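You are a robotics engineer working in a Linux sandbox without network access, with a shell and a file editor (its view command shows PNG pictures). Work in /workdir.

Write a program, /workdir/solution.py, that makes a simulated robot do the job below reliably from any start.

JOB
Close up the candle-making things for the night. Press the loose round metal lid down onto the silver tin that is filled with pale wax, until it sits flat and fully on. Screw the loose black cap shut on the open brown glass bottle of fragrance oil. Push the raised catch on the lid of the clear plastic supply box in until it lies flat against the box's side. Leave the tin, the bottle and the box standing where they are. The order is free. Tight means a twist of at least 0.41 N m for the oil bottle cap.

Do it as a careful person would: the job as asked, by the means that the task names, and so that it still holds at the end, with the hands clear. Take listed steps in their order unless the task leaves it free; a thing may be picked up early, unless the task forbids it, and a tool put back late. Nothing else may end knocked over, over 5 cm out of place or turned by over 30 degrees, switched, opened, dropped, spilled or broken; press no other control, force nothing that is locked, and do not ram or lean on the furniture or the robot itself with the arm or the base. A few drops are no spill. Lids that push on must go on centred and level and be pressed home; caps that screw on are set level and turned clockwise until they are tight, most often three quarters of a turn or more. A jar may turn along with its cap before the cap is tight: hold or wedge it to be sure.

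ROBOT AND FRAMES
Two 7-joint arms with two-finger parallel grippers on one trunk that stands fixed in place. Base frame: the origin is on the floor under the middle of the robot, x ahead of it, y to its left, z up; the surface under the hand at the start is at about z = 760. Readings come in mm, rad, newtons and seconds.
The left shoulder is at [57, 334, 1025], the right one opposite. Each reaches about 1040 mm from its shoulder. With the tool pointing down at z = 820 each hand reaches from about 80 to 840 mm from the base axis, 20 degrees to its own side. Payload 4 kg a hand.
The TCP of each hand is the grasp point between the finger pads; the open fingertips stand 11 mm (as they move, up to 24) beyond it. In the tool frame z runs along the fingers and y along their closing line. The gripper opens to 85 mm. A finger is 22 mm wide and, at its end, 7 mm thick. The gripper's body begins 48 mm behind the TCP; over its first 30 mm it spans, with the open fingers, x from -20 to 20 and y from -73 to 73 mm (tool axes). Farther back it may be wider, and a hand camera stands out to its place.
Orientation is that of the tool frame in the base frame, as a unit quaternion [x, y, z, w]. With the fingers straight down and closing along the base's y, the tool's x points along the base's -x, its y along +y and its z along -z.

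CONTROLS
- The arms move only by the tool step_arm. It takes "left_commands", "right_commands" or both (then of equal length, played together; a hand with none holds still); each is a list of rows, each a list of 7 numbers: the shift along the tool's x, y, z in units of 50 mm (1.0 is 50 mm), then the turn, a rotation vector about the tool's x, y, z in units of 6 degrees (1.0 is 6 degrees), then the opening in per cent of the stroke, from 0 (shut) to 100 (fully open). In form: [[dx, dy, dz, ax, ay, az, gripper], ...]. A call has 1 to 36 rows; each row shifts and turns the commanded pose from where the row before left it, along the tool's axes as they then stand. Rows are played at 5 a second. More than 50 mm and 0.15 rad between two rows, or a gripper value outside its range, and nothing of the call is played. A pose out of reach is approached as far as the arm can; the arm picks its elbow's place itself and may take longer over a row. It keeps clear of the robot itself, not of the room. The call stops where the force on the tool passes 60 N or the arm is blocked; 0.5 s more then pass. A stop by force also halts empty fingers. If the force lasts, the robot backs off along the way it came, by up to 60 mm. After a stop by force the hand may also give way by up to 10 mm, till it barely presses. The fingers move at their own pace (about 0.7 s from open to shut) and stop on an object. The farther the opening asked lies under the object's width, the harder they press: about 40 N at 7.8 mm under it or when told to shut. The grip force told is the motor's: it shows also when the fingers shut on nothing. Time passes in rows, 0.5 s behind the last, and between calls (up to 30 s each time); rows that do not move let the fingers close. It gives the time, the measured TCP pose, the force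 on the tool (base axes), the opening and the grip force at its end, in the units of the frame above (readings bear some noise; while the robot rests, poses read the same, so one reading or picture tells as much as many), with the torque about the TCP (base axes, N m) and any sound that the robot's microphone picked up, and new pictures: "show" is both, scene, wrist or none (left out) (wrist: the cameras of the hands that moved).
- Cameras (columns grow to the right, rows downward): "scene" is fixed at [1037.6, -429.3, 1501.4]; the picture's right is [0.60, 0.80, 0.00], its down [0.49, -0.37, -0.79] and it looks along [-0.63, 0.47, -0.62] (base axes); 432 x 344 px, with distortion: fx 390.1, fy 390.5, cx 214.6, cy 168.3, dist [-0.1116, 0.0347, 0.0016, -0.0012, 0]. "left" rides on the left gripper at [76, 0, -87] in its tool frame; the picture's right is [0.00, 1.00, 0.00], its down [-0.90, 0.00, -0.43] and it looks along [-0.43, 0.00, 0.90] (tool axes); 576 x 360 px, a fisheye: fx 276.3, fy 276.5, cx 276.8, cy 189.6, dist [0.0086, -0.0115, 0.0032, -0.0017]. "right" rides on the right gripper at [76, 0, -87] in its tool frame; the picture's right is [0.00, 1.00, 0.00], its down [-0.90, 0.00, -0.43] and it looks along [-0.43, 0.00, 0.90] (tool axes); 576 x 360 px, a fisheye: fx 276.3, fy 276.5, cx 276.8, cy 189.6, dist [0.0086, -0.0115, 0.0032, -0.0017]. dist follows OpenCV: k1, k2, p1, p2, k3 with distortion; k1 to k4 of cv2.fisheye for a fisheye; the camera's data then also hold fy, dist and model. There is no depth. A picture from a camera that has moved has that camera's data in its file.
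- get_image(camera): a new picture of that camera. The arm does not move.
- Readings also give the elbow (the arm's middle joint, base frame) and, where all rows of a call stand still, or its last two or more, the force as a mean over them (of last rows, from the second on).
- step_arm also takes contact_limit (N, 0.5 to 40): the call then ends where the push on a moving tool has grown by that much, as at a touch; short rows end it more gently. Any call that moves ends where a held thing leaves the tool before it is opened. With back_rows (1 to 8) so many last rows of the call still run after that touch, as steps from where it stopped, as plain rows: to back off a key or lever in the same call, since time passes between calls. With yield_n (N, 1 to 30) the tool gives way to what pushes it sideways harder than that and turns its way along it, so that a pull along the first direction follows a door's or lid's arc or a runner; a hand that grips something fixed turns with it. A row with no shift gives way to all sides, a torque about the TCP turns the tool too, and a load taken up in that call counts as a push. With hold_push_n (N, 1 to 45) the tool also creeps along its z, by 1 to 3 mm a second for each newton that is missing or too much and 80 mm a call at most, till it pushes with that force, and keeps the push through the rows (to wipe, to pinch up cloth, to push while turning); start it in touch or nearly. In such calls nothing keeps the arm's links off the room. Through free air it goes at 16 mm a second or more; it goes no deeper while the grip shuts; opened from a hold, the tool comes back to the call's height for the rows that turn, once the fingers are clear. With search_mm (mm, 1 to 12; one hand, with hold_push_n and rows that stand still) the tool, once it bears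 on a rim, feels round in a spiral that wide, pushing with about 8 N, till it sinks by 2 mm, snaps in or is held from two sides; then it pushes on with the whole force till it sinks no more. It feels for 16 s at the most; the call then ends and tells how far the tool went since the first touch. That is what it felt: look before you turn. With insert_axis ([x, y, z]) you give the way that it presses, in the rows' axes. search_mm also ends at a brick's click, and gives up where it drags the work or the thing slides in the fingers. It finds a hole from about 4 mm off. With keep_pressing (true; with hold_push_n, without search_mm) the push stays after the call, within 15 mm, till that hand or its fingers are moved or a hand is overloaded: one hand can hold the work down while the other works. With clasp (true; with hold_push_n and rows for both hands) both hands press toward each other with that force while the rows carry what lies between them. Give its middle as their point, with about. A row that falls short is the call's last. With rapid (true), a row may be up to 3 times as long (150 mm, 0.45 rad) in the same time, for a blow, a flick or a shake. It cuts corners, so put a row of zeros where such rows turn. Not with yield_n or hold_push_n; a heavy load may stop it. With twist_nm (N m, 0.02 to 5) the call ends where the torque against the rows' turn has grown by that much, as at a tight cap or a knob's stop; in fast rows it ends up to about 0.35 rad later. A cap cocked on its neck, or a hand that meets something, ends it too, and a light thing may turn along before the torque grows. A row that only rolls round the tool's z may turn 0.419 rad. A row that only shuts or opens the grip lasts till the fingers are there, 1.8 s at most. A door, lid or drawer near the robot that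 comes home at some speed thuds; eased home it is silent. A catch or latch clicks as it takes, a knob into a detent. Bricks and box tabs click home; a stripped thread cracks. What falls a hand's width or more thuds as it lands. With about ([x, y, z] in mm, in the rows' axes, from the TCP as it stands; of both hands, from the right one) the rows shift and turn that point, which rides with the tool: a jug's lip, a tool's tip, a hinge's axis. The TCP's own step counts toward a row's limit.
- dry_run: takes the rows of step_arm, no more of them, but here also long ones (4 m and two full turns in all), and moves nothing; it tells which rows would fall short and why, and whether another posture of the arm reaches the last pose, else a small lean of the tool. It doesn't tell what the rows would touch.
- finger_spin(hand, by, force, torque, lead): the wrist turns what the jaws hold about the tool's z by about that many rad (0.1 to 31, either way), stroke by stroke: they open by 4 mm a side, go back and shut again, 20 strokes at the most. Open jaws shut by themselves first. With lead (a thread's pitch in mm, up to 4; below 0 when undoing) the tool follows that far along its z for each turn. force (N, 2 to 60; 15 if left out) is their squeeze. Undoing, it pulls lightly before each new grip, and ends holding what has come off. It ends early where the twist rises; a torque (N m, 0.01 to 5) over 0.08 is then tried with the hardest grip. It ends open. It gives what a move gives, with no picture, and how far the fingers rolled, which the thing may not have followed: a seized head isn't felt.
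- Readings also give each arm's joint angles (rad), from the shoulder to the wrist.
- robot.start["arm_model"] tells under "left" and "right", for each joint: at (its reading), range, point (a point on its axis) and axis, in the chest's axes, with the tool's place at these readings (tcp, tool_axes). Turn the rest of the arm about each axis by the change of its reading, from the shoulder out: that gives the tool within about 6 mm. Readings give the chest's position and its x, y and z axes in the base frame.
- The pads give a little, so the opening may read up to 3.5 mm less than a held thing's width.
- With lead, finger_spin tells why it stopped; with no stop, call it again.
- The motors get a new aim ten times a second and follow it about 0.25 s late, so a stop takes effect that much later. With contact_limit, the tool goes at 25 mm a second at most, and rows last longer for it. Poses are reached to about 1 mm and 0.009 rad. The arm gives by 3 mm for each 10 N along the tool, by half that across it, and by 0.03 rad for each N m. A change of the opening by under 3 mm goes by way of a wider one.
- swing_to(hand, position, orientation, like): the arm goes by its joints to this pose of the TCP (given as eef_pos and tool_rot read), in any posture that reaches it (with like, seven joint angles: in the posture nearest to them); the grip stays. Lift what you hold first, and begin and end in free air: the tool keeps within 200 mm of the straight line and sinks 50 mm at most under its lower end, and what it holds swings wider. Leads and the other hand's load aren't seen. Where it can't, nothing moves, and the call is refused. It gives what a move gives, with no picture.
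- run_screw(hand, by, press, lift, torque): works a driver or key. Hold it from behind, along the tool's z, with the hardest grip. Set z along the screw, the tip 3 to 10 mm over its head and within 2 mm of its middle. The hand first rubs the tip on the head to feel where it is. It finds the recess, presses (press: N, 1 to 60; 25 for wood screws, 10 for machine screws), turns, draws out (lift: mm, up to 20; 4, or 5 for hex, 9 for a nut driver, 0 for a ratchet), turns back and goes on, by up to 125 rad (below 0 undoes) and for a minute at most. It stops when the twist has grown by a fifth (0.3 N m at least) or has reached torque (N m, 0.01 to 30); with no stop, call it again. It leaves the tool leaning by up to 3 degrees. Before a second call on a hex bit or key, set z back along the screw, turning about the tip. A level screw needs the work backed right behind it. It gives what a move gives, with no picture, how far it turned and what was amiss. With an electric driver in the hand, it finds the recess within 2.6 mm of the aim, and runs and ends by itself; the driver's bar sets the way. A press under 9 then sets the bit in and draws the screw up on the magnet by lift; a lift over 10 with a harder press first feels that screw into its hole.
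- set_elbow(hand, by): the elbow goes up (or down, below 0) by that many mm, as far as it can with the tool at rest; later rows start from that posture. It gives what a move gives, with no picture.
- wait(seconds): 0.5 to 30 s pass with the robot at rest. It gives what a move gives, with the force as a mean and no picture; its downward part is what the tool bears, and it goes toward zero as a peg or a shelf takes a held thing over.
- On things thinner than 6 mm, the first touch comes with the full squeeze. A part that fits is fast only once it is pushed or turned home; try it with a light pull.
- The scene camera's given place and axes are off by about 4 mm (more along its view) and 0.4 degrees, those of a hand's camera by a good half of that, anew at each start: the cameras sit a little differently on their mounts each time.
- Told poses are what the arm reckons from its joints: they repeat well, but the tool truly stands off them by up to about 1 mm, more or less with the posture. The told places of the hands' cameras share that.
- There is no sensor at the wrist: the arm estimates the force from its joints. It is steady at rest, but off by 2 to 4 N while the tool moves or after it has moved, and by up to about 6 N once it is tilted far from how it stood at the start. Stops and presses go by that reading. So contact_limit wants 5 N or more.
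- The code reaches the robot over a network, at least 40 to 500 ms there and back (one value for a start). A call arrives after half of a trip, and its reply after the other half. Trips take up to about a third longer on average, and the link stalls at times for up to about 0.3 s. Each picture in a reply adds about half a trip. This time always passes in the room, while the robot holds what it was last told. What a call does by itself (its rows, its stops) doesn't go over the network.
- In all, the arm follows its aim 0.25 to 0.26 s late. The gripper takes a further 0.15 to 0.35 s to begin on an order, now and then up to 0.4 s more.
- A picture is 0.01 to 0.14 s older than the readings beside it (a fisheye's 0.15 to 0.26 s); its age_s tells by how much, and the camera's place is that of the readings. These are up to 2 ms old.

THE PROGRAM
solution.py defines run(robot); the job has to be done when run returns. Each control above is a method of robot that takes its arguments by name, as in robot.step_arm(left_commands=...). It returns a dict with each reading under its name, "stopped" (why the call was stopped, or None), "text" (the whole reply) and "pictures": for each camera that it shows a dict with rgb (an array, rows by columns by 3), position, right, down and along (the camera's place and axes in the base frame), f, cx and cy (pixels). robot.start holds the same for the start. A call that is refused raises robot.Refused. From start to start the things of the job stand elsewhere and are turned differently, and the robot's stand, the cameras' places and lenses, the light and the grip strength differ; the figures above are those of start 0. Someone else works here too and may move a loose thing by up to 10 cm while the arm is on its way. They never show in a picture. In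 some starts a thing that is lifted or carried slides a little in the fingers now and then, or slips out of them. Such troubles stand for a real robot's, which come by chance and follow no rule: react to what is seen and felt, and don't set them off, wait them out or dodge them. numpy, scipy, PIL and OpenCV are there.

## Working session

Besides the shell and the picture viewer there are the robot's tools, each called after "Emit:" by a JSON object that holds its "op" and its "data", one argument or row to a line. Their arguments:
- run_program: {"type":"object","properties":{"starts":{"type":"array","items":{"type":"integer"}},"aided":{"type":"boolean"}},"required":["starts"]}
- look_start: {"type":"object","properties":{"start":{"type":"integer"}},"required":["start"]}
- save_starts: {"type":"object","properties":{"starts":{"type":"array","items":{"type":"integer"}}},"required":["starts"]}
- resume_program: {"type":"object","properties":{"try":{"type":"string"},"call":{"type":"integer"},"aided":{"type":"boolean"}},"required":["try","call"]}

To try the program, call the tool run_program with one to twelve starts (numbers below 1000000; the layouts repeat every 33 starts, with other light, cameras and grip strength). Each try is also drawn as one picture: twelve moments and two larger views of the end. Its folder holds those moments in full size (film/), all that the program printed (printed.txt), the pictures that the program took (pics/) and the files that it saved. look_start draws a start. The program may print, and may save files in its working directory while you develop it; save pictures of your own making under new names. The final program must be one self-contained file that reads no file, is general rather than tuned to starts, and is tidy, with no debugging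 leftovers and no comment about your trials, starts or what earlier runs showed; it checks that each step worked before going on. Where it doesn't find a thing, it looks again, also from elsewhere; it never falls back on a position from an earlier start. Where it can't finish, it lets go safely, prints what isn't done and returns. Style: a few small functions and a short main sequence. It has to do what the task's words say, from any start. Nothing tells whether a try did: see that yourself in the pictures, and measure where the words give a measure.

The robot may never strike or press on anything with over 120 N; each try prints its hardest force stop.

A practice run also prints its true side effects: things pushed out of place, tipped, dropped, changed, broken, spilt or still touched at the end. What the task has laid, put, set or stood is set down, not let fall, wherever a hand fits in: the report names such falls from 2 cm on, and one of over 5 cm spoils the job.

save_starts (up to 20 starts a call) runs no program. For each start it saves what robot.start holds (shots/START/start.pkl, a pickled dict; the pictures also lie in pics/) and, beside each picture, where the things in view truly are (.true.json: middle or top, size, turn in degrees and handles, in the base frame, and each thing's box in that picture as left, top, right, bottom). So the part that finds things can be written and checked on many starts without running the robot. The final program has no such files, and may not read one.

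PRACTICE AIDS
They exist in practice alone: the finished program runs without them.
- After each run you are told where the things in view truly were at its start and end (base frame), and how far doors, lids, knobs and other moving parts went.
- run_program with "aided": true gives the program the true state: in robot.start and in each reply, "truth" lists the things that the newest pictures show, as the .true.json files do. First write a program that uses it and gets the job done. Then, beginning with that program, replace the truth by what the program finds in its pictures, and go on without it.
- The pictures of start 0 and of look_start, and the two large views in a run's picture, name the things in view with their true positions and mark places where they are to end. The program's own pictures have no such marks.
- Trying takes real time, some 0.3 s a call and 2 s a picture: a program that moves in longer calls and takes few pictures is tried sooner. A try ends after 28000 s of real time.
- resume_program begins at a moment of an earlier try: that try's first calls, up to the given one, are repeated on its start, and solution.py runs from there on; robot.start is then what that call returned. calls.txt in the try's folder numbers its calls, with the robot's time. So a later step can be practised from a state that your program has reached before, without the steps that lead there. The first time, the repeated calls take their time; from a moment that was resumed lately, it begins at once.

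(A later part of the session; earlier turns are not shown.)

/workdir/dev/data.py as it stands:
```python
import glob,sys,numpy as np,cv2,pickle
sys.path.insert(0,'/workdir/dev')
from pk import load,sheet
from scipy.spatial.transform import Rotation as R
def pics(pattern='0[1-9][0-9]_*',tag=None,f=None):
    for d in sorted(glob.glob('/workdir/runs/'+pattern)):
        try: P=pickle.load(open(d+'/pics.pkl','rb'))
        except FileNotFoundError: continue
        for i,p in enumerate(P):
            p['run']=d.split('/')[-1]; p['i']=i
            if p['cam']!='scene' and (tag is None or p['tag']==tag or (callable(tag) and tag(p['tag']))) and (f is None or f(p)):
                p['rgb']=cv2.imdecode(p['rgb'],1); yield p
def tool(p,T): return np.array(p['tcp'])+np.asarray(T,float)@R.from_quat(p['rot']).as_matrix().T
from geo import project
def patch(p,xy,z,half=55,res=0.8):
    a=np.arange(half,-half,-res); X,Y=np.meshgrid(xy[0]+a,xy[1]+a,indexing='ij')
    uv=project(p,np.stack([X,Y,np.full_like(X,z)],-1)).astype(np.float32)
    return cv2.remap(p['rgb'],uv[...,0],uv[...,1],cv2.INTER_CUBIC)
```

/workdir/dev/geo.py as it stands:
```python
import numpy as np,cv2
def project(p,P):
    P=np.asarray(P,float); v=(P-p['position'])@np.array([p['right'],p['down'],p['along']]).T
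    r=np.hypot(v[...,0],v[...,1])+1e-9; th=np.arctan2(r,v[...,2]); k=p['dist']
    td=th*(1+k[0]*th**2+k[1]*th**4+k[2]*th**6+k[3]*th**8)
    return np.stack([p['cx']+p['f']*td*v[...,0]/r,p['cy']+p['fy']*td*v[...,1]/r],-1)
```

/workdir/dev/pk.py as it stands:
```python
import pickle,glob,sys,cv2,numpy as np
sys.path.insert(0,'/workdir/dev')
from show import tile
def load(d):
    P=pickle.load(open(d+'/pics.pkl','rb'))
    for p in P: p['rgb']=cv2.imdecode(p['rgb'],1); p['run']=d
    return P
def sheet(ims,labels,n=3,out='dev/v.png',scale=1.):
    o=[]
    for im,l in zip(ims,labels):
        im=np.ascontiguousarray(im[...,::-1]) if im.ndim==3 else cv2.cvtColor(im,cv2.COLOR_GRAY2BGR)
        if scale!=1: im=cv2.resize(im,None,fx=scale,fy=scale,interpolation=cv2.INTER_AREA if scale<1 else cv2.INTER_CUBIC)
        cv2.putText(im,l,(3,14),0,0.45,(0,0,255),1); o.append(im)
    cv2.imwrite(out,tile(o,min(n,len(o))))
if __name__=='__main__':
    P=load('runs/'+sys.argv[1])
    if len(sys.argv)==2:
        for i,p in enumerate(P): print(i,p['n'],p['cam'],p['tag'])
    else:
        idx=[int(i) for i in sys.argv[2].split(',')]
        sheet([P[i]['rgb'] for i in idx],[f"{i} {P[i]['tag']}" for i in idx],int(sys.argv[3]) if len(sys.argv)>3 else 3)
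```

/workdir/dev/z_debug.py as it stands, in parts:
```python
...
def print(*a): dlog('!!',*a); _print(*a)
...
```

```bash
cd /workdir; python3 - <<'E'
import sys; sys.path.insert(0,'dev')
from data import *
P=list(pics('014_start6','survey'))[:4]
sheet([p['rgb'] for p in P],[p['cam'] for p in P],2)
print(P[0].keys()); print(P[0]['truth'])
E
```

```text
dict_keys(['position', 'right', 'down', 'along', 'f', 'cx', 'cy', 'fy', 'dist', 'model', 'age_s', 'rgb', 'cam', 'tag', 'truth', 'seen', 'n', 'tcp', 'rot', 'opening', 'run', 'i'])
{'lavender tin candle': {'name': 'lavender tin candle', 'centre': [715.0, 51.0, 782.0], 'size': [64.0, 64.0, 44.0], 'yaw': 103.0, 'tilt': 0, 'foot_top_z': [760.0, 804.0]}, 'fragrance oil bottle': {'name': 'fragrance oil bottle', 'centre': [635.0, -55.0, 800.0], 'size': [40.0, 40.0, 80.0], 'yaw': -162.0, 'tilt': 0, 'foot_top_z': [760.0, 840.0]}, 'supply box catch': {'name': 'supply box catch', 'centre': [598.0, -270.0, 813.0], 'handles': [[590.0, -270.0, 813.0]], 'moves': 'turns', 'axis': [0.0, 1.0, 0.0], 'pivot': [606.0, -270.0, 812.0], 'now': 80.0, 'shut_open': [0.0, 80.0]}, 'tin lid': {'name': 'tin lid', 'centre': [580.0, 150.0, 766.0], 'size': [71.0, 71.0, 12.0], 'yaw': -90.0, 'tilt': 0, 'foot_top_z': [760.0, 772.0]}, 'oil bottle cap': {'name': 'oil bottle cap', 'centre': [580.0, -20.0, 766.0], 'size': [30.0, 29.0, 12.0], 'yaw': -90.0, 'tilt': 0, 'foot_top_z': [760.0, 772.0]}, 'dye bottle': {'name': 'dye bottle', 'centre': [627.0, -265.0, 774.0], 'size': [20.0, 20.0, 47.0], 'yaw': -178.0, 'tilt': 90, 'foot_top_z': [760.0, 788.0]}, 'dye bottle cap': {'name': 'dye bottle cap', 'centre': [627.0, -283.0, 774.0], 'size': [19.0, 19.0, 25.0], 'yaw': -178.0, 'tilt': 90, 'foot_top_z': [761.0, 787.0]}, 'long tealight wick': {'name': 'long tealight wick',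 'centre': [638.0, -198.0, 810.0], 'size': [15.0, 15.0, 30.0], 'yaw': -90.0, 'tilt': 0, 'foot_top_z': [795.0, 825.0]}, 'supply box lid': {'name': 'supply box lid', 'centre': [669.0, -270.0, 829.0], 'handles': [[605.0, -270.0, 815.0]], 'moves': 'turns', 'axis': [0.0, 1.0, 0.0], 'pivot': [733.0, -270.0, 809.0], 'now': -0.0, 'shut_open': [0.0, 115.0]}, 'lift-out tray': {'name': 'lift-out tray', 'centre': [670.0, -270.0, 804.0], 'size': [178.0, 108.0, 26.0], 'yaw': -90.0, 'tilt': 0, 'foot_top_z': [791.0, 817.0]}}
```

View /workdir/dev/v.png

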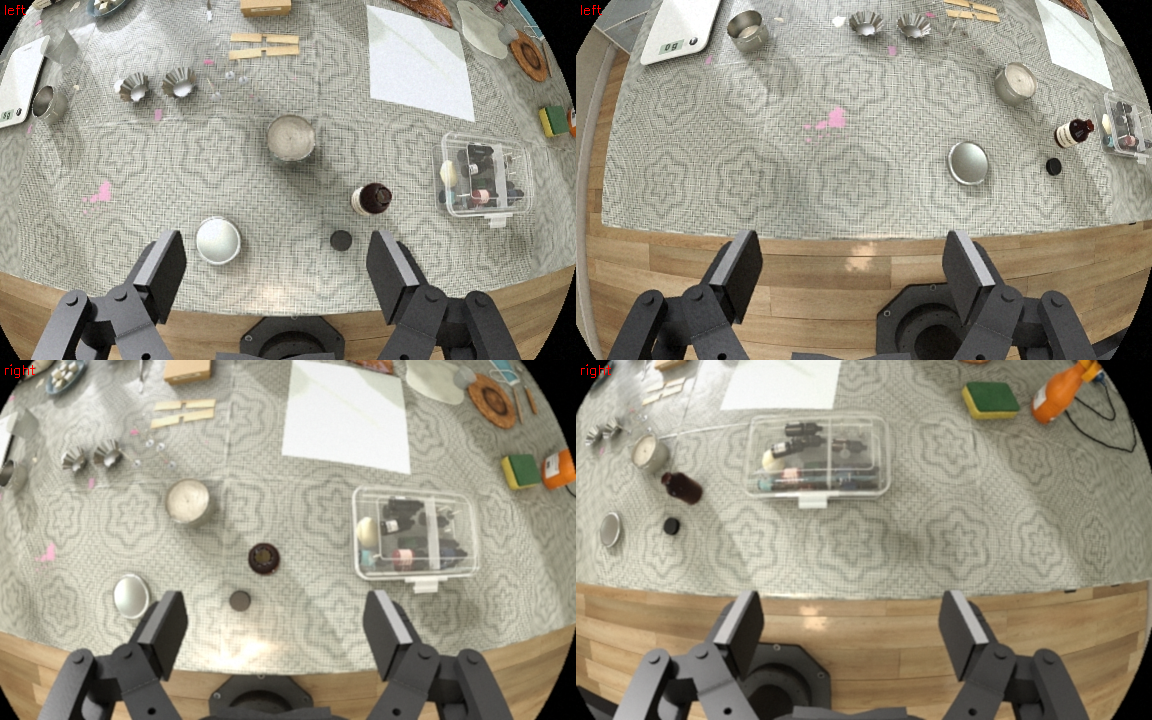

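```bash
cd /workdir; cat > dev/sets.py <<'E'
import sys,pickle,os; sys.path.insert(0,'/workdir/dev')
from data import *
def surveys(pattern='01[24]_*'):
    out=[];last=None
    for p in pics(pattern,'survey'):
        if last is not None and last['run']==p['run'] and last['i']==p['i']-1 and not (p['cam']=='left' and last['cam']=='right'): out[-1].append(p)
        else: out.append([p])
        last=p
    return out
E
python3 - <<'E'
import sys; sys.path.insert(0,'/workdir/dev')
from sets import *
S=surveys()
print(len(S))
names={}
for s in S:
    t=s[-1]['truth']
    print(s[0]['run'],len(s),[t[n]['centre'] for n in ('tin lid','lavender tin candle','oil bottle cap','fragrance oil bottle') if n in t])
    for n in t: names[n]=t[n].get('size')
print(names)
E
```

```text
59
012_start0 4 [[580.0, 200.0, 766.0], [673.0, 145.0, 782.0], [580.0, 30.0, 766.0], [741.0, -8.0, 800.0]]
012_start0 4 [[674.0, 144.0, 800.0], [674.0, 144.0, 782.0], [580.0, 30.0, 766.0], [741.0, -8.0, 800.0]]
012_start0 4 [[674.0, 144.0, 800.0], [674.0, 144.0, 782.0], [740.0, -10.0, 837.0], [740.0, -10.0, 800.0]]
012_start1 4 [[680.0, 200.0, 766.0], [782.0, 227.0, 782.0], [680.0, 30.0, 766.0], [737.0, 42.0, 800.0]]
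012_start1 4 [[784.0, 227.0, 800.0], [784.0, 227.0, 782.0], [680.0, 30.0, 766.0], [737.0, 42.0, 800.0]]
012_start1 4 [[784.0, 227.0, 800.0], [784.0, 227.0, 782.0], [737.0, 42.0, 837.0], [737.0, 42.0, 800.0]]
014_start10 4 [[680.0, 200.0, 766.0], [828.0, 285.0, 782.0], [680.0, 30.0, 766.0], [819.0, 156.0, 800.0]]
014_start10 4 [[834.0, 285.0, 800.0], [834.0, 285.0, 782.0], [680.0, 30.0, 766.0], [819.0, 156.0, 800.0]]
014_start10 4 [[834.0, 285.0, 800.0], [834.0, 285.0, 782.0], [820.0, 158.0, 837.0], [820.0, 158.0, 800.0]]
014_start11 4 [[680.0, 150.0, 766.0], [765.0, 158.0, 782.0], [680.0, -20.0, 766.0], [718.0, -91.0, 800.0]]
014_start11 4 [[681.0, 150.0, 766.0], [767.0, 60.0, 782.0], [680.0, -20.0, 766.0], [718.0, -91.0, 800.0]]
014_start11 4 [[681.0, 150.0, 766.0], [767.0, 60.0, 782.0], [718.0, -91.0, 837.0], [718.0, -91.0, 800.0]]
014_start11 6 [[681.0, 150.0, 766.0], [767.0, 60.0, 782.0], [718.0, -91.0, 837.0], [718.0, -91.0, 800.0]]
014_start11 4 [[683.0, 149.0, 766.0], [768.0, 59.0, 782.0], [718.0, -91.0, 837.0], [718.0, -91.0, 800.0]]
014_start12 4 [[580.0, 250.0, 766.0], [728.0, 180.0, 782.0], [580.0, 80.0, 766.0], [621.0, -7.0, 800.0]]
014_start12 4 [[730.0, 179.0, 800.0], [730.0, 179.0, 782.0], [580.0, 80.0, 766.0], [621.0, -7.0, 800.0]]
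014_start12 4 [[730.0, 179.0, 800.0], [730.0, 179.0, 782.0], [621.0, -6.0, 837.0], [621.0, -6.0, 800.0]]
014_start13 4 [[630.0, 200.0, 766.0], [721.0, 278.0, 782.0], [630.0, 30.0, 766.0], [640.0, 91.0, 800.0]]
014_start13 4 [[631.0, 200.0, 766.0], [721.0, 278.0, 782.0], [630.0, 30.0, 766.0], [640.0, 91.0, 800.0]]
014_start13 4 [[631.0, 200.0, 766.0], [721.0, 278.0, 782.0], [640.0, 92.0, 837.0], [640.0, 92.0, 800.0]]
014_start13 6 [[631.0, 200.0, 766.0], [721.0, 278.0, 782.0], [640.0, 92.0, 837.0], [640.0, 92.0, 800.0]]
014_start13 4 [[632.0, 199.0, 766.0], [719.0, 279.0, 782.0], [640.0, 92.0, 837.0], [640.0, 92.0, 800.0]]
014_start2 4 [[630.0, 200.0, 766.0], [748.0, 189.0, 782.0], [630.0, 30.0, 766.0], [710.0, 97.0, 800.0]]
014_start2 4 [[752.0, 188.0, 800.0], [752.0, 188.0, 782.0], [630.0, 30.0, 766.0], [710.0, 97.0, 800.0]]
014_start2 4 [[752.0, 188.0, 800.0], [752.0, 188.0, 782.0], [710.0, 98.0, 837.0], [710.0, 98.0, 800.0]]
014_start3 4 [[580.0, 200.0, 766.0], [712.0, 35.0, 782.0], [580.0, 30.0, 766.0], [588.0, -75.0, 800.0]]
014_start3 4 [[580.0, 201.0, 766.0], [711.0, 35.0, 782.0], [580.0, 30.0, 766.0], [588.0, -75.0, 800.0]]
014_start3 4 [[580.0, 201.0, 766.0], [711.0, 35.0, 782.0], [589.0, -75.0, 837.0], [589.0, -75.0, 800.0]]
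014_start3 6 [[580.0, 201.0, 766.0], [711.0, 35.0, 782.0], [589.0, -75.0, 837.0], [589.0, -75.0, 800.0]]
014_start3 4 [[582.0, 202.0, 766.0], [709.0, 36.0, 782.0], [589.0, -75.0, 837.0], [589.0, -75.0, 800.0]]
014_start4 4 [[630.0, 200.0, 766.0], [738.0, 269.0, 782.0], [630.0, 30.0, 766.0], [744.0, -38.0, 800.0]]
014_start4 4 [[632.0, 198.0, 766.0], [738.0, 269.0, 782.0], [630.0, 30.0, 766.0], [744.0, -38.0, 800.0]]
014_start4 4 [[632.0, 198.0, 766.0], [738.0, 269.0, 782.0], [743.0, -38.0, 837.0], [743.0, -38.0, 800.0]]
014_start4 6 [[632.0, 198.0, 766.0], [738.0, 269.0, 782.0], [743.0, -38.0, 837.0], [743.0, -38.0, 800.0]]
014_start4 4 [[633.0, 197.0, 766.0], [738.0, 270.0, 782.0], [743.0, -38.0, 837.0], [743.0, -38.0, 800.0]]
014_start5 4 [[630.0, 200.0, 766.0], [795.0, 51.0, 782.0], [630.0, 30.0, 766.0], [603.0, -76.0, 800.0]]
014_start5 4 [[802.0, 49.0, 800.0], [802.0, 49.0, 782.0], [630.0, 30.0, 766.0], [603.0, -76.0, 800.0]]
014_start5 4 [[802.0, 49.0, 800.0], [802.0, 49.0, 782.0], [607.0, -72.0, 837.0], [607.0, -72.0, 800.0]]
014_start5 6 [[802.0, 49.0, 800.0], [802.0, 49.0, 782.0], [607.0, -72.0, 837.0], [607.0, -72.0, 800.0]]
014_start5 4 [[802.0, 49.0, 800.0], [802.0, 49.0, 782.0], [608.0, -70.0, 837.0], [608.0, -70.0, 800.0]]
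014_start6 4 [[580.0, 150.0, 766.0], [715.0, 51.0, 782.0], [580.0, -20.0, 766.0], [635.0, -55.0, 800.0]]
014_start6 4 [[581.0, 150.0, 766.0], [716.0, 52.0, 782.0], [580.0, -20.0, 766.0], [635.0, -55.0, 800.0]]
014_start6 4 [[581.0, 150.0, 766.0], [716.0, 52.0, 782.0], [633.0, -53.0, 837.0], [633.0, -53.0, 800.0]]
014_start6 6 [[581.0, 150.0, 766.0], [716.0, 52.0, 782.0], [633.0, -53.0, 837.0], [633.0, -53.0, 800.0]]
014_start6 4 [[583.0, 151.0, 766.0], [715.0, 53.0, 782.0], [633.0, -53.0, 837.0], [633.0, -53.0, 800.0]]
014_start7 4 [[680.0, 200.0, 766.0], [783.0, 149.0, 782.0], [680.0, 30.0, 766.0], [782.0, 15.0, 800.0]]
014_start7 4 [[669.0, 220.0, 792.0], [685.0, 188.0, 782.0], [680.0, 30.0, 766.0], [782.0, 15.0, 800.0]]
014_start7 4 [[669.0, 220.0, 792.0], [685.0, 188.0, 782.0], [782.0, 14.0, 837.0], [782.0, 14.0, 800.0]]
014_start7 6 [[669.0, 220.0, 792.0], [685.0, 188.0, 782.0], [782.0, 14.0, 837.0], [782.0, 14.0, 800.0]]
014_start7 6 [[669.0, 220.0, 792.0], [685.0, 188.0, 782.0], [782.0, 14.0, 837.0], [782.0, 14.0, 800.0]]
014_start7 4 [[669.0, 220.0, 792.0], [685.0, 188.0, 782.0], [781.0, 14.0, 837.0], [781.0, 14.0, 800.0]]
014_start8 4 [[630.0, 200.0, 766.0], [727.0, 262.0, 782.0], [630.0, 30.0, 766.0], [599.0, -60.0, 800.0]]
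014_start8 4 [[631.0, 200.0, 766.0], [726.0, 263.0, 782.0], [630.0, 30.0, 766.0], [599.0, -60.0, 800.0]]
014_start8 4 [[631.0, 200.0, 766.0], [726.0, 263.0, 782.0], [599.0, -60.0, 837.0], [599.0, -60.0, 800.0]]
014_start8 6 [[631.0, 200.0, 766.0], [726.0, 263.0, 782.0], [599.0, -60.0, 837.0], [599.0, -60.0, 800.0]]
014_start8 4 [[632.0, 200.0, 766.0], [727.0, 262.0, 782.0], [599.0, -60.0, 837.0], [599.0, -60.0, 800.0]]
014_start9 4 [[680.0, 250.0, 766.0], [795.0, 134.0, 782.0], [680.0, 80.0, 766.0], [731.0, -13.0, 800.0]]
014_start9 4 [[800.0, 133.0, 800.0], [800.0, 133.0, 782.0], [680.0, 80.0, 766.0], [731.0, -13.0, 800.0]]
014_start9 4 [[800.0, 133.0, 800.0], [800.0, 133.0, 782.0], [732.0, -13.0, 837.0], [732.0, -13.0, 800.0]]
{'lavender tin candle': [64.0, 64.0, 44.0], 'fragrance oil bottle': [40.0, 40.0, 80.0], 'supply box catch': None, 'dye bottle': [20.0, 20.0, 47.0], 'dye bottle cap': [19.0, 19.0, 25.0], 'supply box lid': None, 'long tealight wick': [15.0, 15.0, 30.0], 'lift-out tray': [178.0, 108.0, 26.0], 'tin lid': [71.0, 71.0, 12.0], 'oil bottle cap': [30.0, 29.0, 12.0], 'beeswax lump': [37.0, 44.0, 20.0], 'tabbed wick': [15.0, 15.0, 60.0], 'fluted tart mould': [57.0, 57.0, 20.0], 'wick centring bar': [114.0, 18.0, 3.0], 'gift box lid': [86.0, 68.0, 12.0], 'kraft gift box': [80.0, 62.0, 26.0], 'candle tin': [64.0, 64.0, 44.0], 'teaspoon': [140.0, 29.0, 14.0], 'clear supply box': [195.0, 125.0, 49.0]}
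```

```bash
cd /workdir; python3 - <<'E'
import sys; sys.path.insert(0,'/workdir/dev')
from sets import *
import json,glob
for d in sorted(glob.glob('shots/*'),key=lambda s:int(s.split('/')[1])):
    T={}
    for f in glob.glob(d+'/**/*.true.json',recursive=True):
        j=json.load(open(f))
        for t in (j if isinstance(j,list) else j.get('things',[])): T[t['name']]=t
    print(d.split('/')[1],{n.split()[0]:[int(v) for v in T[n]['centre'][:2]] for n in ('candle tin','lavender tin candle','fragrance oil bottle','tin lid') if n in T})
    if d.endswith('/0'): print({n:[int(v) for v in t['centre']] for n,t in T.items()})
E
```

```text
0 {'lavender': [673, 145], 'fragrance': [741, -8]}
{'lavender tin candle': [673, 145, 782], 'fragrance oil bottle': [741, -8, 800], 'supply box catch': [598, -220, 813], 'dye bottle': [627, -216, 774], 'dye bottle cap': [682, -198, 805], 'supply box lid': [669, -220, 829], 'long tealight wick': [638, -148, 810], 'lift-out tray': [670, -220, 804]}
1 {'lavender': [782, 227], 'fragrance': [737, 42]}
2 {'lavender': [748, 189], 'fragrance': [710, 97]}
3 {'lavender': [712, 35], 'fragrance': [588, -75], 'tin': [580, 200]}
4 {'lavender': [738, 269], 'fragrance': [744, -38], 'tin': [630, 200]}
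5 {'lavender': [795, 51], 'fragrance': [603, -76], 'tin': [630, 200]}
6 {'lavender': [715, 51], 'fragrance': [635, -55], 'tin': [580, 150]}
7 {'lavender': [783, 149], 'fragrance': [782, 15]}
8 {'lavender': [727, 262], 'fragrance': [599, -60], 'tin': [630, 200]}
9 {'lavender': [795, 134], 'fragrance': [731, -13], 'tin': [680, 250]}
10 {'lavender': [828, 285], 'fragrance': [819, 156]}
11 {'lavender': [765, 158], 'fragrance': [718, -91]}
12 {'lavender': [728, 180], 'fragrance': [621, -7], 'tin': [580, 250]}
13 {'lavender': [721, 278], 'fragrance': [640, 91], 'tin': [630, 200]}
14 {'lavender': [582, 300], 'fragrance': [795, 12]}
15 {'lavender': [724, 134], 'fragrance': [693, 45]}
16 {'lavender': [688, 236], 'fragrance': [834, -122], 'tin': [680, 150]}
17 {'lavender': [776, 194], 'fragrance': [722, 57], 'tin': [630, 200]}
18 {'lavender': [619, 248], 'fragrance': [607, 74]}
19 {'lavender': [790, 66], 'fragrance': [760, -89]}
20 {'lavender': [716, 150], 'fragrance': [627, -65], 'tin': [680, 250]}
21 {'lavender': [715, 297], 'fragrance': [758, 95], 'tin': [630, 200]}
22 {'lavender': [765, 165], 'fragrance': [573, -85]}
23 {'lavender': [719, 301], 'fragrance': [735, 138], 'tin': [630, 250]}
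24 {'lavender': [773, 334], 'fragrance': [682, 25]}
25 {'lavender': [730, 218], 'fragrance': [601, 117]}
26 {'lavender': [776, 337], 'fragrance': [692, -21]}
27 {'lavender': [774, 306], 'fragrance': [745, 56]}
28 {'lavender': [716, 232], 'fragrance': [591, 40]}
29 {'lavender': [831, 289], 'fragrance': [680, 20]}
30 {'lavender': [821, 356], 'fragrance': [610, -28]}
31 {'lavender': [779, 188], 'fragrance': [695, 38]}
32 {'lavender': [659, 288], 'fragrance': [716, 181], 'tin': [580, 200]}
```

```bash
cd /workdir; cat > dev/v1.py <<'E'
import sys; sys.path.insert(0,'/workdir/dev')
from sets import *
from scipy import signal,ndimage
def plan(p,xs,ys,z):
    g=np.stack(np.broadcast_arrays(xs[:,None],ys,z),-1)
    uv=project(p,g).astype(np.float32)
    L=np.log(p['rgb'].astype(np.float32)+10)
    return cv2.remap(L,uv[...,0],uv[...,1],cv2.INTER_LINEAR,borderValue=(2.3,2.3,2.3))
def kern(res,R):
    n=int(R/res)+2; a=np.arange(-n,n+1)*res; return a[:,None]+1j*a
def roundness(v,res,r,w=1.,sig=1.,soft=0.02):
    g=(ndimage.gaussian_filter(v,sig/res,order=(1,0))+1j*ndimage.gaussian_filter(v,sig/res,order=(0,1)))/res
    t=g*g/(np.abs(g)**2+soft**2)
    k=kern(res,r+3*w); ring=np.exp(-.5*((np.abs(k)-r)/w)**2); ring/=ring.sum()
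    return signal.fftconvolve(t,ring*np.exp(-2j*np.angle(k)),'same').real
def mean(v,res,r0,r1):
    k=np.abs(kern(res,r1)); m=((k>=r0)&(k<=r1)).astype(np.float32); return cv2.filter2D(v,-1,m/m.sum())
if __name__=='__main__':
    S=surveys(); res=1.25
    xs=np.arange(430,980,res); ys=np.arange(-400,600,res)
    for s in S:
        T=s[-1]['truth']
        if T['tin lid']['centre'][2]>770 or T['oil bottle cap']['centre'][2]>770: continue
        line=s[0]['run']
        for name,z,rs in (('tin lid',772,(35,31,33)),('lavender tin candle',804,(31.5,))):
            V=[plan(p,xs,ys,z).mean(-1) for p in s]
            c=T[name]['centre']; d=np.hypot(xs[:,None]-c[0],ys-c[1])
            for r in rs:
                M=np.sort([roundness(v,res,r,w=1 if r!=33 else 2) for v in V],0)
                m=M[-2:].mean(0)*0+M[-2]
                f=np.where(d>12,m,-1); i,j=np.unravel_index(f.argmax(),f.shape)
                line+=f" | {name[:3]}{r} {m[d<6].max():.2f} {f.max():.2f}@{xs[i]:.0f},{ys[j]:.0f}"
        print(line)
E
time python3 dev/v1.py
```

```text
012_start0 | tin35 0.56 0.45@674,158 | tin31 0.64 0.44@678,162 | tin33 0.55 0.43@678,160 | lav31.5 0.66 0.47@811,560
012_start1 | tin35 0.57 0.33@792,248 | tin31 0.61 0.36@796,249 | tin33 0.56 0.33@794,249 | lav31.5 0.71 0.39@674,185
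014_start10 | tin35 0.52 0.42@845,309 | tin31 0.69 0.36@850,311 | tin33 0.59 0.36@849,311 | lav31.5 0.60 0.43@914,558
014_start11 | tin35 0.57 0.40@941,552 | tin31 0.60 0.50@779,172 | tin33 0.58 0.46@780,174 | lav31.5 0.61 0.56@914,505
014_start11 | tin35 0.54 0.48@778,65 | tin31 0.62 0.57@780,66 | tin33 0.58 0.50@780,66 | lav31.5 0.66 0.59@911,504
014_start12 | tin35 0.53 0.35@565,231 | tin31 0.65 0.36@735,196 | tin33 0.56 0.33@562,230 | lav31.5 0.58 0.36@569,205
014_start13 | tin35 0.57 0.39@731,298 | tin31 0.73 0.39@734,300 | tin33 0.59 0.37@732,299 | lav31.5 0.69 0.47@860,549
014_start13 | tin35 0.59 0.38@729,299 | tin31 0.75 0.43@732,300 | tin33 0.59 0.38@732,300 | lav31.5 0.67 0.53@861,549
014_start2 | tin35 0.60 0.33@762,208 | tin31 0.66 0.44@762,209 | tin33 0.57 0.36@762,209 | lav31.5 0.70 0.41@864,554
014_start3 | tin35 0.51 0.34@721,34 | tin31 0.77 0.31@725,34 | tin33 0.61 0.31@721,35 | lav31.5 0.62 0.50@816,551
014_start3 | tin35 0.52 0.35@705,29 | tin31 0.66 0.36@802,539 | tin33 0.60 0.31@722,36 | lav31.5 0.62 0.39@815,548
014_start4 | tin35 0.52 0.34@748,301 | tin31 0.65 0.39@750,292 | tin33 0.55 0.35@749,291 | lav31.5 0.63 0.61@860,550
014_start4 | tin35 0.54 0.37@748,302 | tin31 0.67 0.38@750,295 | tin33 0.55 0.36@749,294 | lav31.5 0.64 0.48@861,551
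014_start5 | tin35 0.54 0.37@809,68 | tin31 0.71 0.31@811,70 | tin33 0.59 0.32@810,69 | lav31.5 0.61 0.46@864,551
014_start6 | tin35 0.47 0.36@585,139 | tin31 0.70 0.49@826,542 | tin33 0.54 0.41@826,542 | lav31.5 0.61 0.67@811,499
014_start6 | tin35 0.48 0.36@722,54 | tin31 0.71 0.44@825,542 | tin33 0.55 0.37@829,544 | lav31.5 0.63 0.65@811,499
014_start7 | tin35 0.53 0.42@680,212 | tin31 0.59 0.39@680,212 | tin33 0.56 0.43@680,212 | lav31.5 0.66 0.51@675,186
014_start8 | tin35 0.51 0.42@635,211 | tin31 0.71 0.34@638,210 | tin33 0.60 0.36@635,211 | lav31.5 0.39 0.56@631,180
014_start8 | tin35 0.49 0.46@636,211 | tin31 0.72 0.37@639,210 | tin33 0.59 0.40@636,211 | lav31.5 0.46 0.58@632,181
014_start9 | tin35 0.53 0.44@808,144 | tin31 0.69 0.56@811,146 | tin33 0.59 0.43@811,146 | lav31.5 0.69 0.32@784,120
real	0m9.820s
user	0m9.681s
sys	0m0.460s
```

```bash
cd /workdir; cat > dev/t.py <<'E'
from v1 import *
S=surveys(); ims=[];lab=[]
seen=set()
for s in S:
    if s[0]['run'] in seen: continue
    seen.add(s[0]['run']); T=s[-1]['truth']
    c=np.array(T['lavender tin candle']['centre'][:2]); l=np.array(T['tin lid']['centre'][:2])
    # empty tin
    res=1.25; xs=np.arange(700,1000,res); ys=np.arange(400,650,res)
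    M=np.sort([roundness(plan(p,xs,ys,804).mean(-1),res,31.5) for p in s[:2]],0)[0]; i,j=np.unravel_index(M.argmax(),M.shape); e=np.array([xs[i],ys[j]])
    line=s[0]['run'][4:]
    for xy,z,ps in ((c,804,s[:3]),(l,772,s[:3]),(e,804,s[:2])):
        line+=' |'
        for p in ps:
            ims.append(patch(p,xy,z,48,0.75)); lab.append('')
            a=np.arange(-22,22,1.); v=plan(p,xy[0]+a,xy[1]+a,z-6)[np.hypot(a[:,None],a)<22]
            ref=np.median(plan(p,np.arange(550,850,5.),np.arange(-100,350,5.),760).reshape(-1,3),0)
            v=v-ref
            line+=f" {v.mean():.2f},{100*np.mean(v[:,0]-v[:,2]):.0f},{100*np.mean(v[:,0]-v[:,1]):.0f},{100*v.mean(1).std():.0f}"
    print(line,e-l)
sheet(ims[:56],lab,8,'dev/v.png'); sheet(ims[56:],lab,8,'dev/v2.png')
a=cv2.imread('dev/v.png');b=cv2.imread('dev/v2.png'); cv2.imwrite('dev/v.png',cv2.resize(np.hstack([a,b]),None,fx=.8,fy=.8,interpolation=cv2.INTER_AREA))
E
python3 dev/t.py
```

```text
start0 | 0.27,2,2,8 0.29,3,3,7 0.25,2,2,6 | -0.02,-2,-1,42 -0.01,-2,-2,21 -0.14,2,1,14 | -0.53,6,2,22 -0.37,9,3,27 [231.25 360.  ]
start1 | 0.23,-2,0,6 0.27,0,1,8 0.21,-0,1,6 | 0.06,-4,-1,12 -0.21,1,1,8 -0.19,1,1,13 | 0.04,-3,0,34 -0.00,-5,-0,47 [207.5 430. ]
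start10 | 0.23,1,2,6 0.26,1,2,7 0.26,-1,1,10 | 0.08,-4,-1,10 -0.25,3,1,8 -0.11,-1,1,12 | -0.05,-1,0,34 -0.22,-3,0,53 [203.75 426.25]
start11 | 0.29,-0,1,6 0.29,1,2,8 0.21,-6,-1,4 | 0.07,-4,-2,13 -0.28,4,1,8 -0.06,-2,-0,15 | 0.04,-2,0,32 -0.47,-7,-1,115 [210.   438.75]
start12 | 0.14,6,3,4 0.16,6,3,5 0.12,7,3,4 | -0.03,-6,-2,24 -0.05,-1,-1,19 -0.28,4,2,8 | -0.66,8,3,22 -0.45,5,1,26 [228.75 350.  ]
start13 | 0.27,-1,0,7 0.29,1,2,7 0.25,-0,1,6 | 0.14,-5,-2,14 -0.20,2,-0,13 -0.16,1,0,12 | -0.61,7,2,22 -0.42,6,2,24 [230.   348.75]
start2 | 0.25,-3,1,3 0.26,-2,1,4 0.24,-1,1,5 | 0.11,-4,-1,12 -0.18,1,0,12 -0.18,2,1,11 | -0.53,6,2,19 -0.45,7,2,26 [233.75 353.75]
start3 | 0.15,5,3,9 0.28,2,3,9 0.28,1,2,7 | -0.56,1,1,65 -0.15,0,-1,21 -0.18,2,1,14 | -0.60,6,2,20 -0.42,9,3,27 [236.25 351.25]
start4 | 0.25,-8,-6,5 0.26,-4,-3,7 0.17,-2,1,5 | 0.11,-6,-3,13 -0.19,1,0,13 -0.13,1,0,14 | -0.63,6,1,26 -0.45,5,1,24 [230. 350.]
start5 | 0.23,0,1,8 0.20,-5,-2,12 0.22,0,1,8 | 0.15,-6,-2,14 -0.22,2,0,13 -0.15,1,1,13 | -0.53,7,2,19 -0.39,7,2,25 [233.75 351.25]
start6 | 0.02,7,3,6 0.19,5,3,5 0.15,5,3,5 | 0.26,-5,-2,10 -0.18,2,-1,20 0.02,-2,-1,17 | -0.49,7,2,23 -0.34,9,3,28 [231.25 348.75]
start7 | 0.25,-1,0,6 0.27,2,2,6 0.24,0,1,11 | 0.10,-6,-2,11 -0.21,2,1,8 -0.15,0,1,10 | 0.07,-4,-1,32 -0.00,-4,-0,51 [207.5  426.25]
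start8 | 0.24,3,2,11 0.26,3,2,10 0.22,-0,1,12 | 0.16,-5,-2,15 -0.20,1,-0,15 -0.21,3,1,11 | -0.58,6,2,25 -0.44,5,1,28 [222.5  341.25]
start9 | 0.20,5,3,4 0.22,5,3,5 0.16,5,3,5 | 0.01,-4,-1,12 -0.11,-2,0,10 -0.18,1,1,9 | -0.61,5,2,24 -2.46,-9,-2,86 [237.5  356.25]
```

View /workdir/dev/v.png

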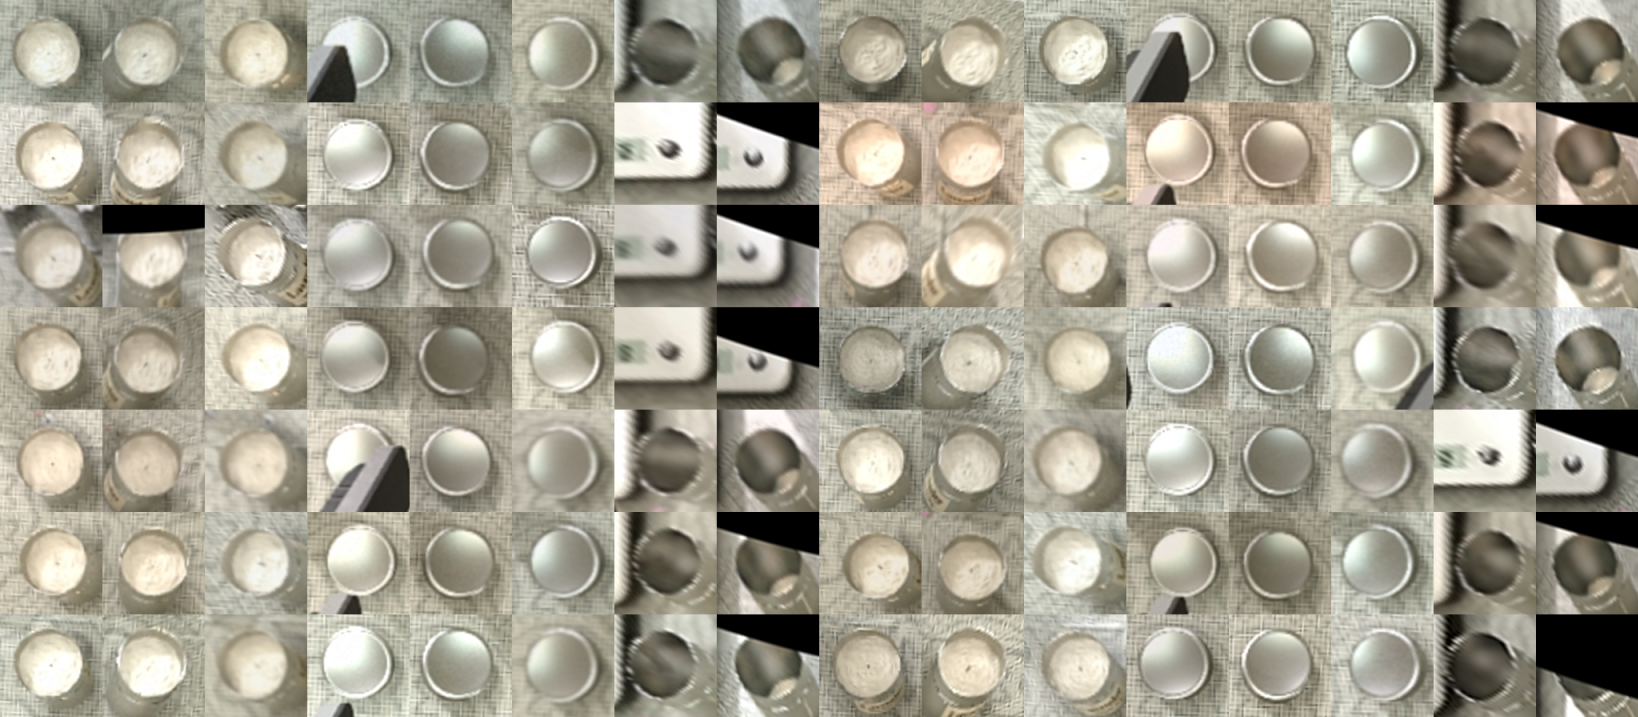

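```bash
cd /workdir; cat > dev/t.py <<'E'
from v1 import *
ims=[];lab=[]
for run in ('014_start6','014_start2','014_start9'):
    P=list(pics(run,lambda t:t in('survey','inspect supply box catch')))
    ps=[P[0],P[2],P[3]]+[p for p in P if 'box' in p['tag']]
    h=np.array(ps[-1]['truth']['supply box catch']['pivot'][:2])
    for p in ps:
        im=patch(p,h+[55,0],832 if 'box' not in p['tag'] else 813,120,0.6).copy()
        c=lambda x,y:(int((120-y)/0.6),int((175-x)/0.6))
        for x,y in ((0,0),(0,35),(0,-35),(-18,18),(-18,-18),(125,0),(60,97),(60,-97)): cv2.circle(im,c(x,y),1,(255,0,0),-1)
        ims.append(im); lab.append('')
sheet(ims,lab,4)
E
python3 dev/t.py
```

```text
(no output)
```

View /workdir/dev/v.png

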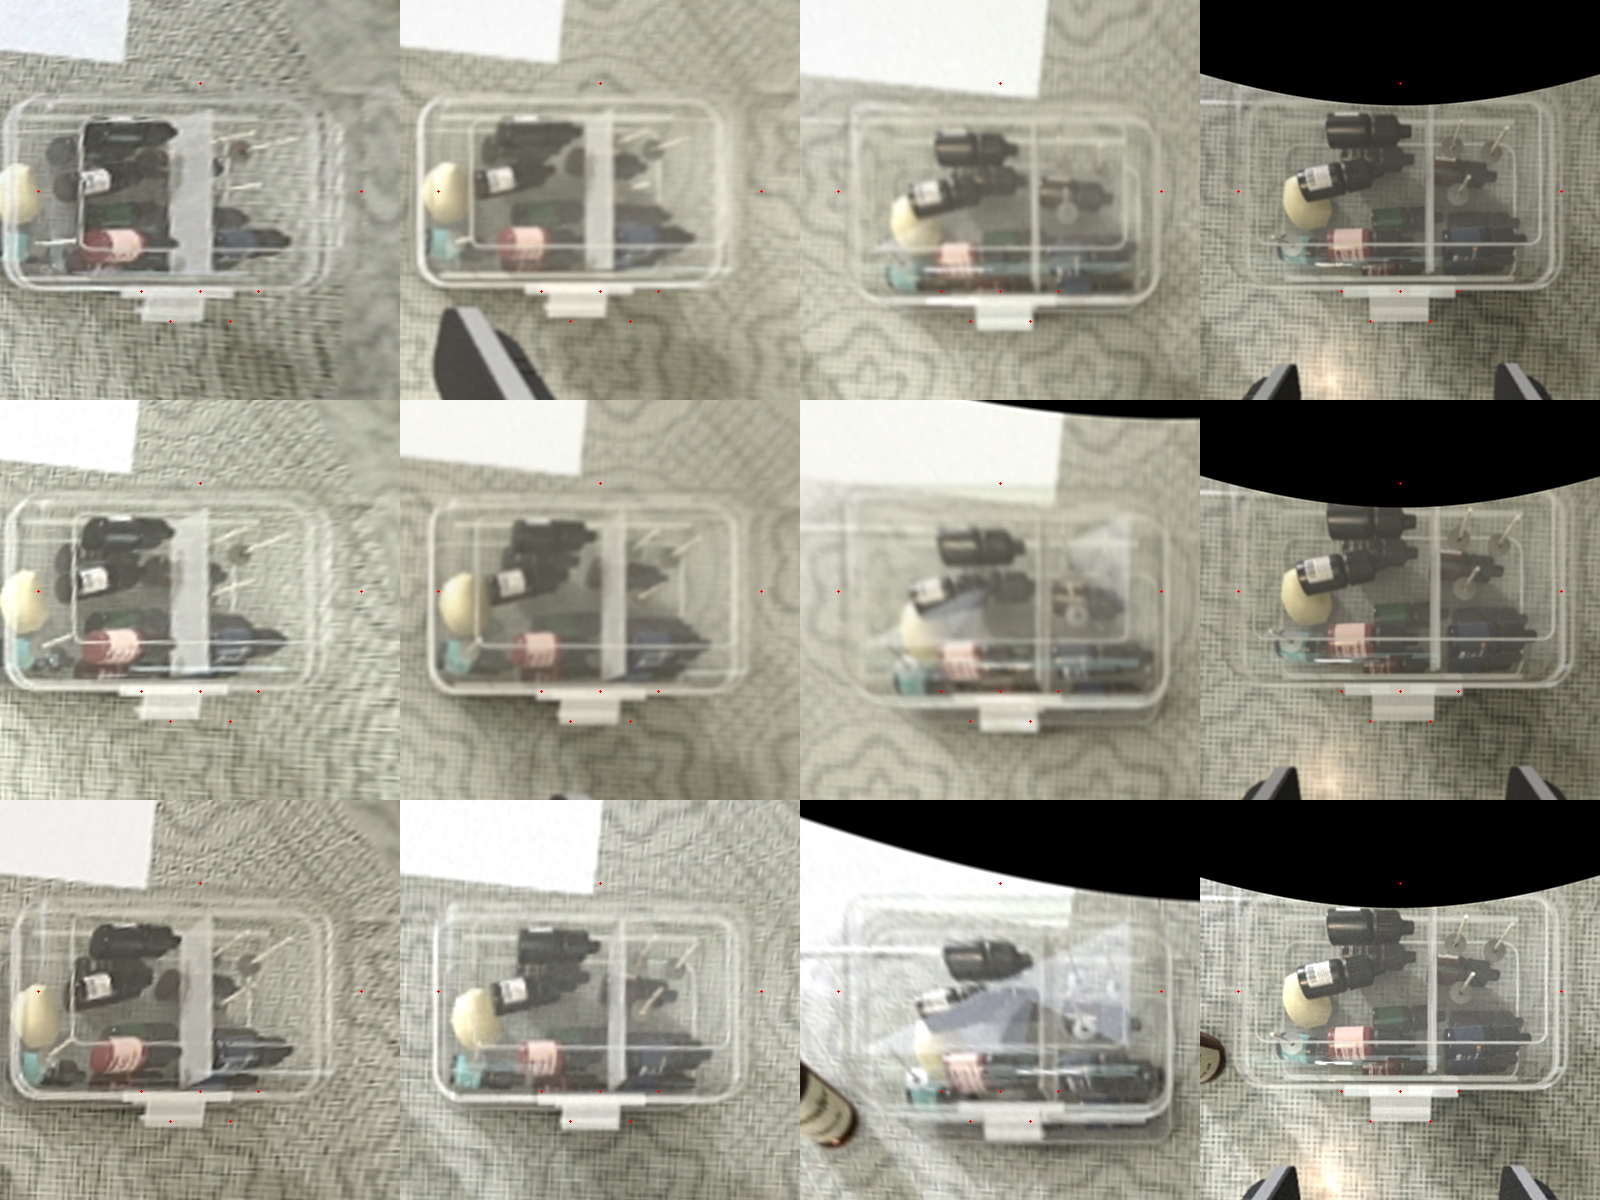

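```bash
cd /workdir; cat > dev/t.py <<'E'
from v1 import *
ims=[];lab=[]
def avg(ps,z):
    A=[]
    for p in ps:
        h=np.array(p['truth']['supply box catch']['pivot'][:2])
        v=plan(p,h[0]+np.arange(150,-50,-.5),h[1]+np.arange(120,-120,-.5),z)
        v[v.mean(-1)<2.6]=np.nan
        A.append(v-np.nanmedian(v,(0,1)))
    m=np.nanmedian(A,0); return np.clip(np.nan_to_num(m)*250+128,0,255).astype(np.uint8)
S=surveys()
first=[s for s in S if s[-1]['truth']['supply box catch']['now']>70 and len(s)==4]
for s in first:
    for p in s: p['truth']=s[-1]['truth']
ims=[avg([s[0] for s in first],812),avg([s[2] for s in first],812),avg([s[3] for s in first],812),avg(list(pics(tag='inspect supply box catch')),812),avg(list(pics(tag='inspect supply box catch after')),812),avg([s[k] for s in first for k in (0,2,3)],809)]
for im in ims:
    c=lambda x,y:(int((120-y)/0.5),int((150-x)/0.5))
    for x,y in ((0,0),(0,35),(0,-35),(-18,18),(-18,-18),(125,0),(60,97),(60,-97),(0,70),(0,-70)): cv2.circle(im,c(x,y),1,(255,0,0),-1)
sheet(ims,['']*6,3)
E
python3 dev/t.py 2>/dev/null
```

```text
(no output)
```

View /workdir/dev/v.png

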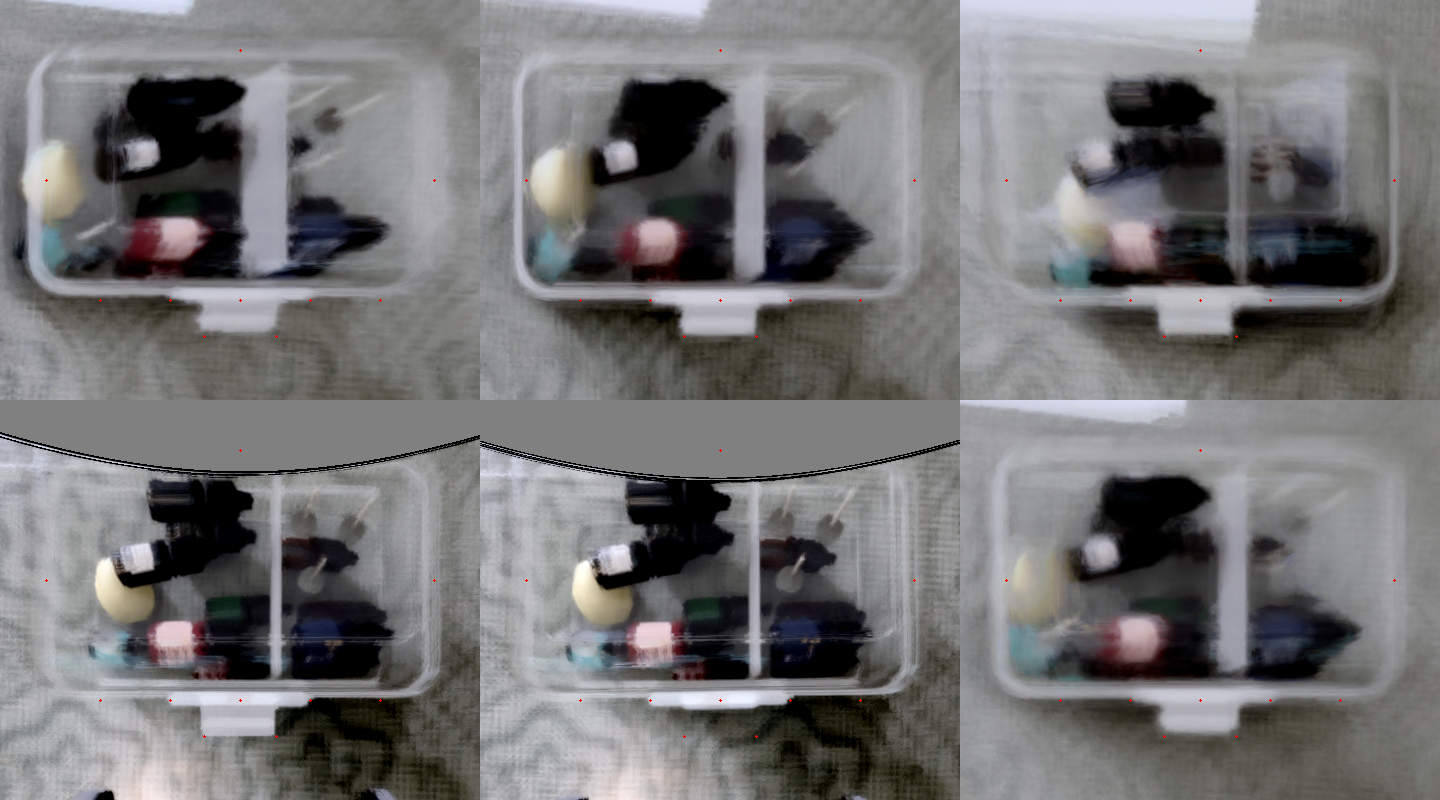

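```bash
cd /workdir; cat > dev/t.py <<'E'
from v1 import *
ims=[];lab=[]
for run in ('014_start6','014_start9'):
    for tag in ('inspect lavender tin candle held','inspect fragrance oil bottle held','inspect fragrance oil bottle side'):
        p=next(pics(run,tag)); ims.append(p['rgb']); lab.append(tag)
sheet(ims,lab,3)
E
python3 dev/t.py 2>/dev/null
```

```text
(no output)
```

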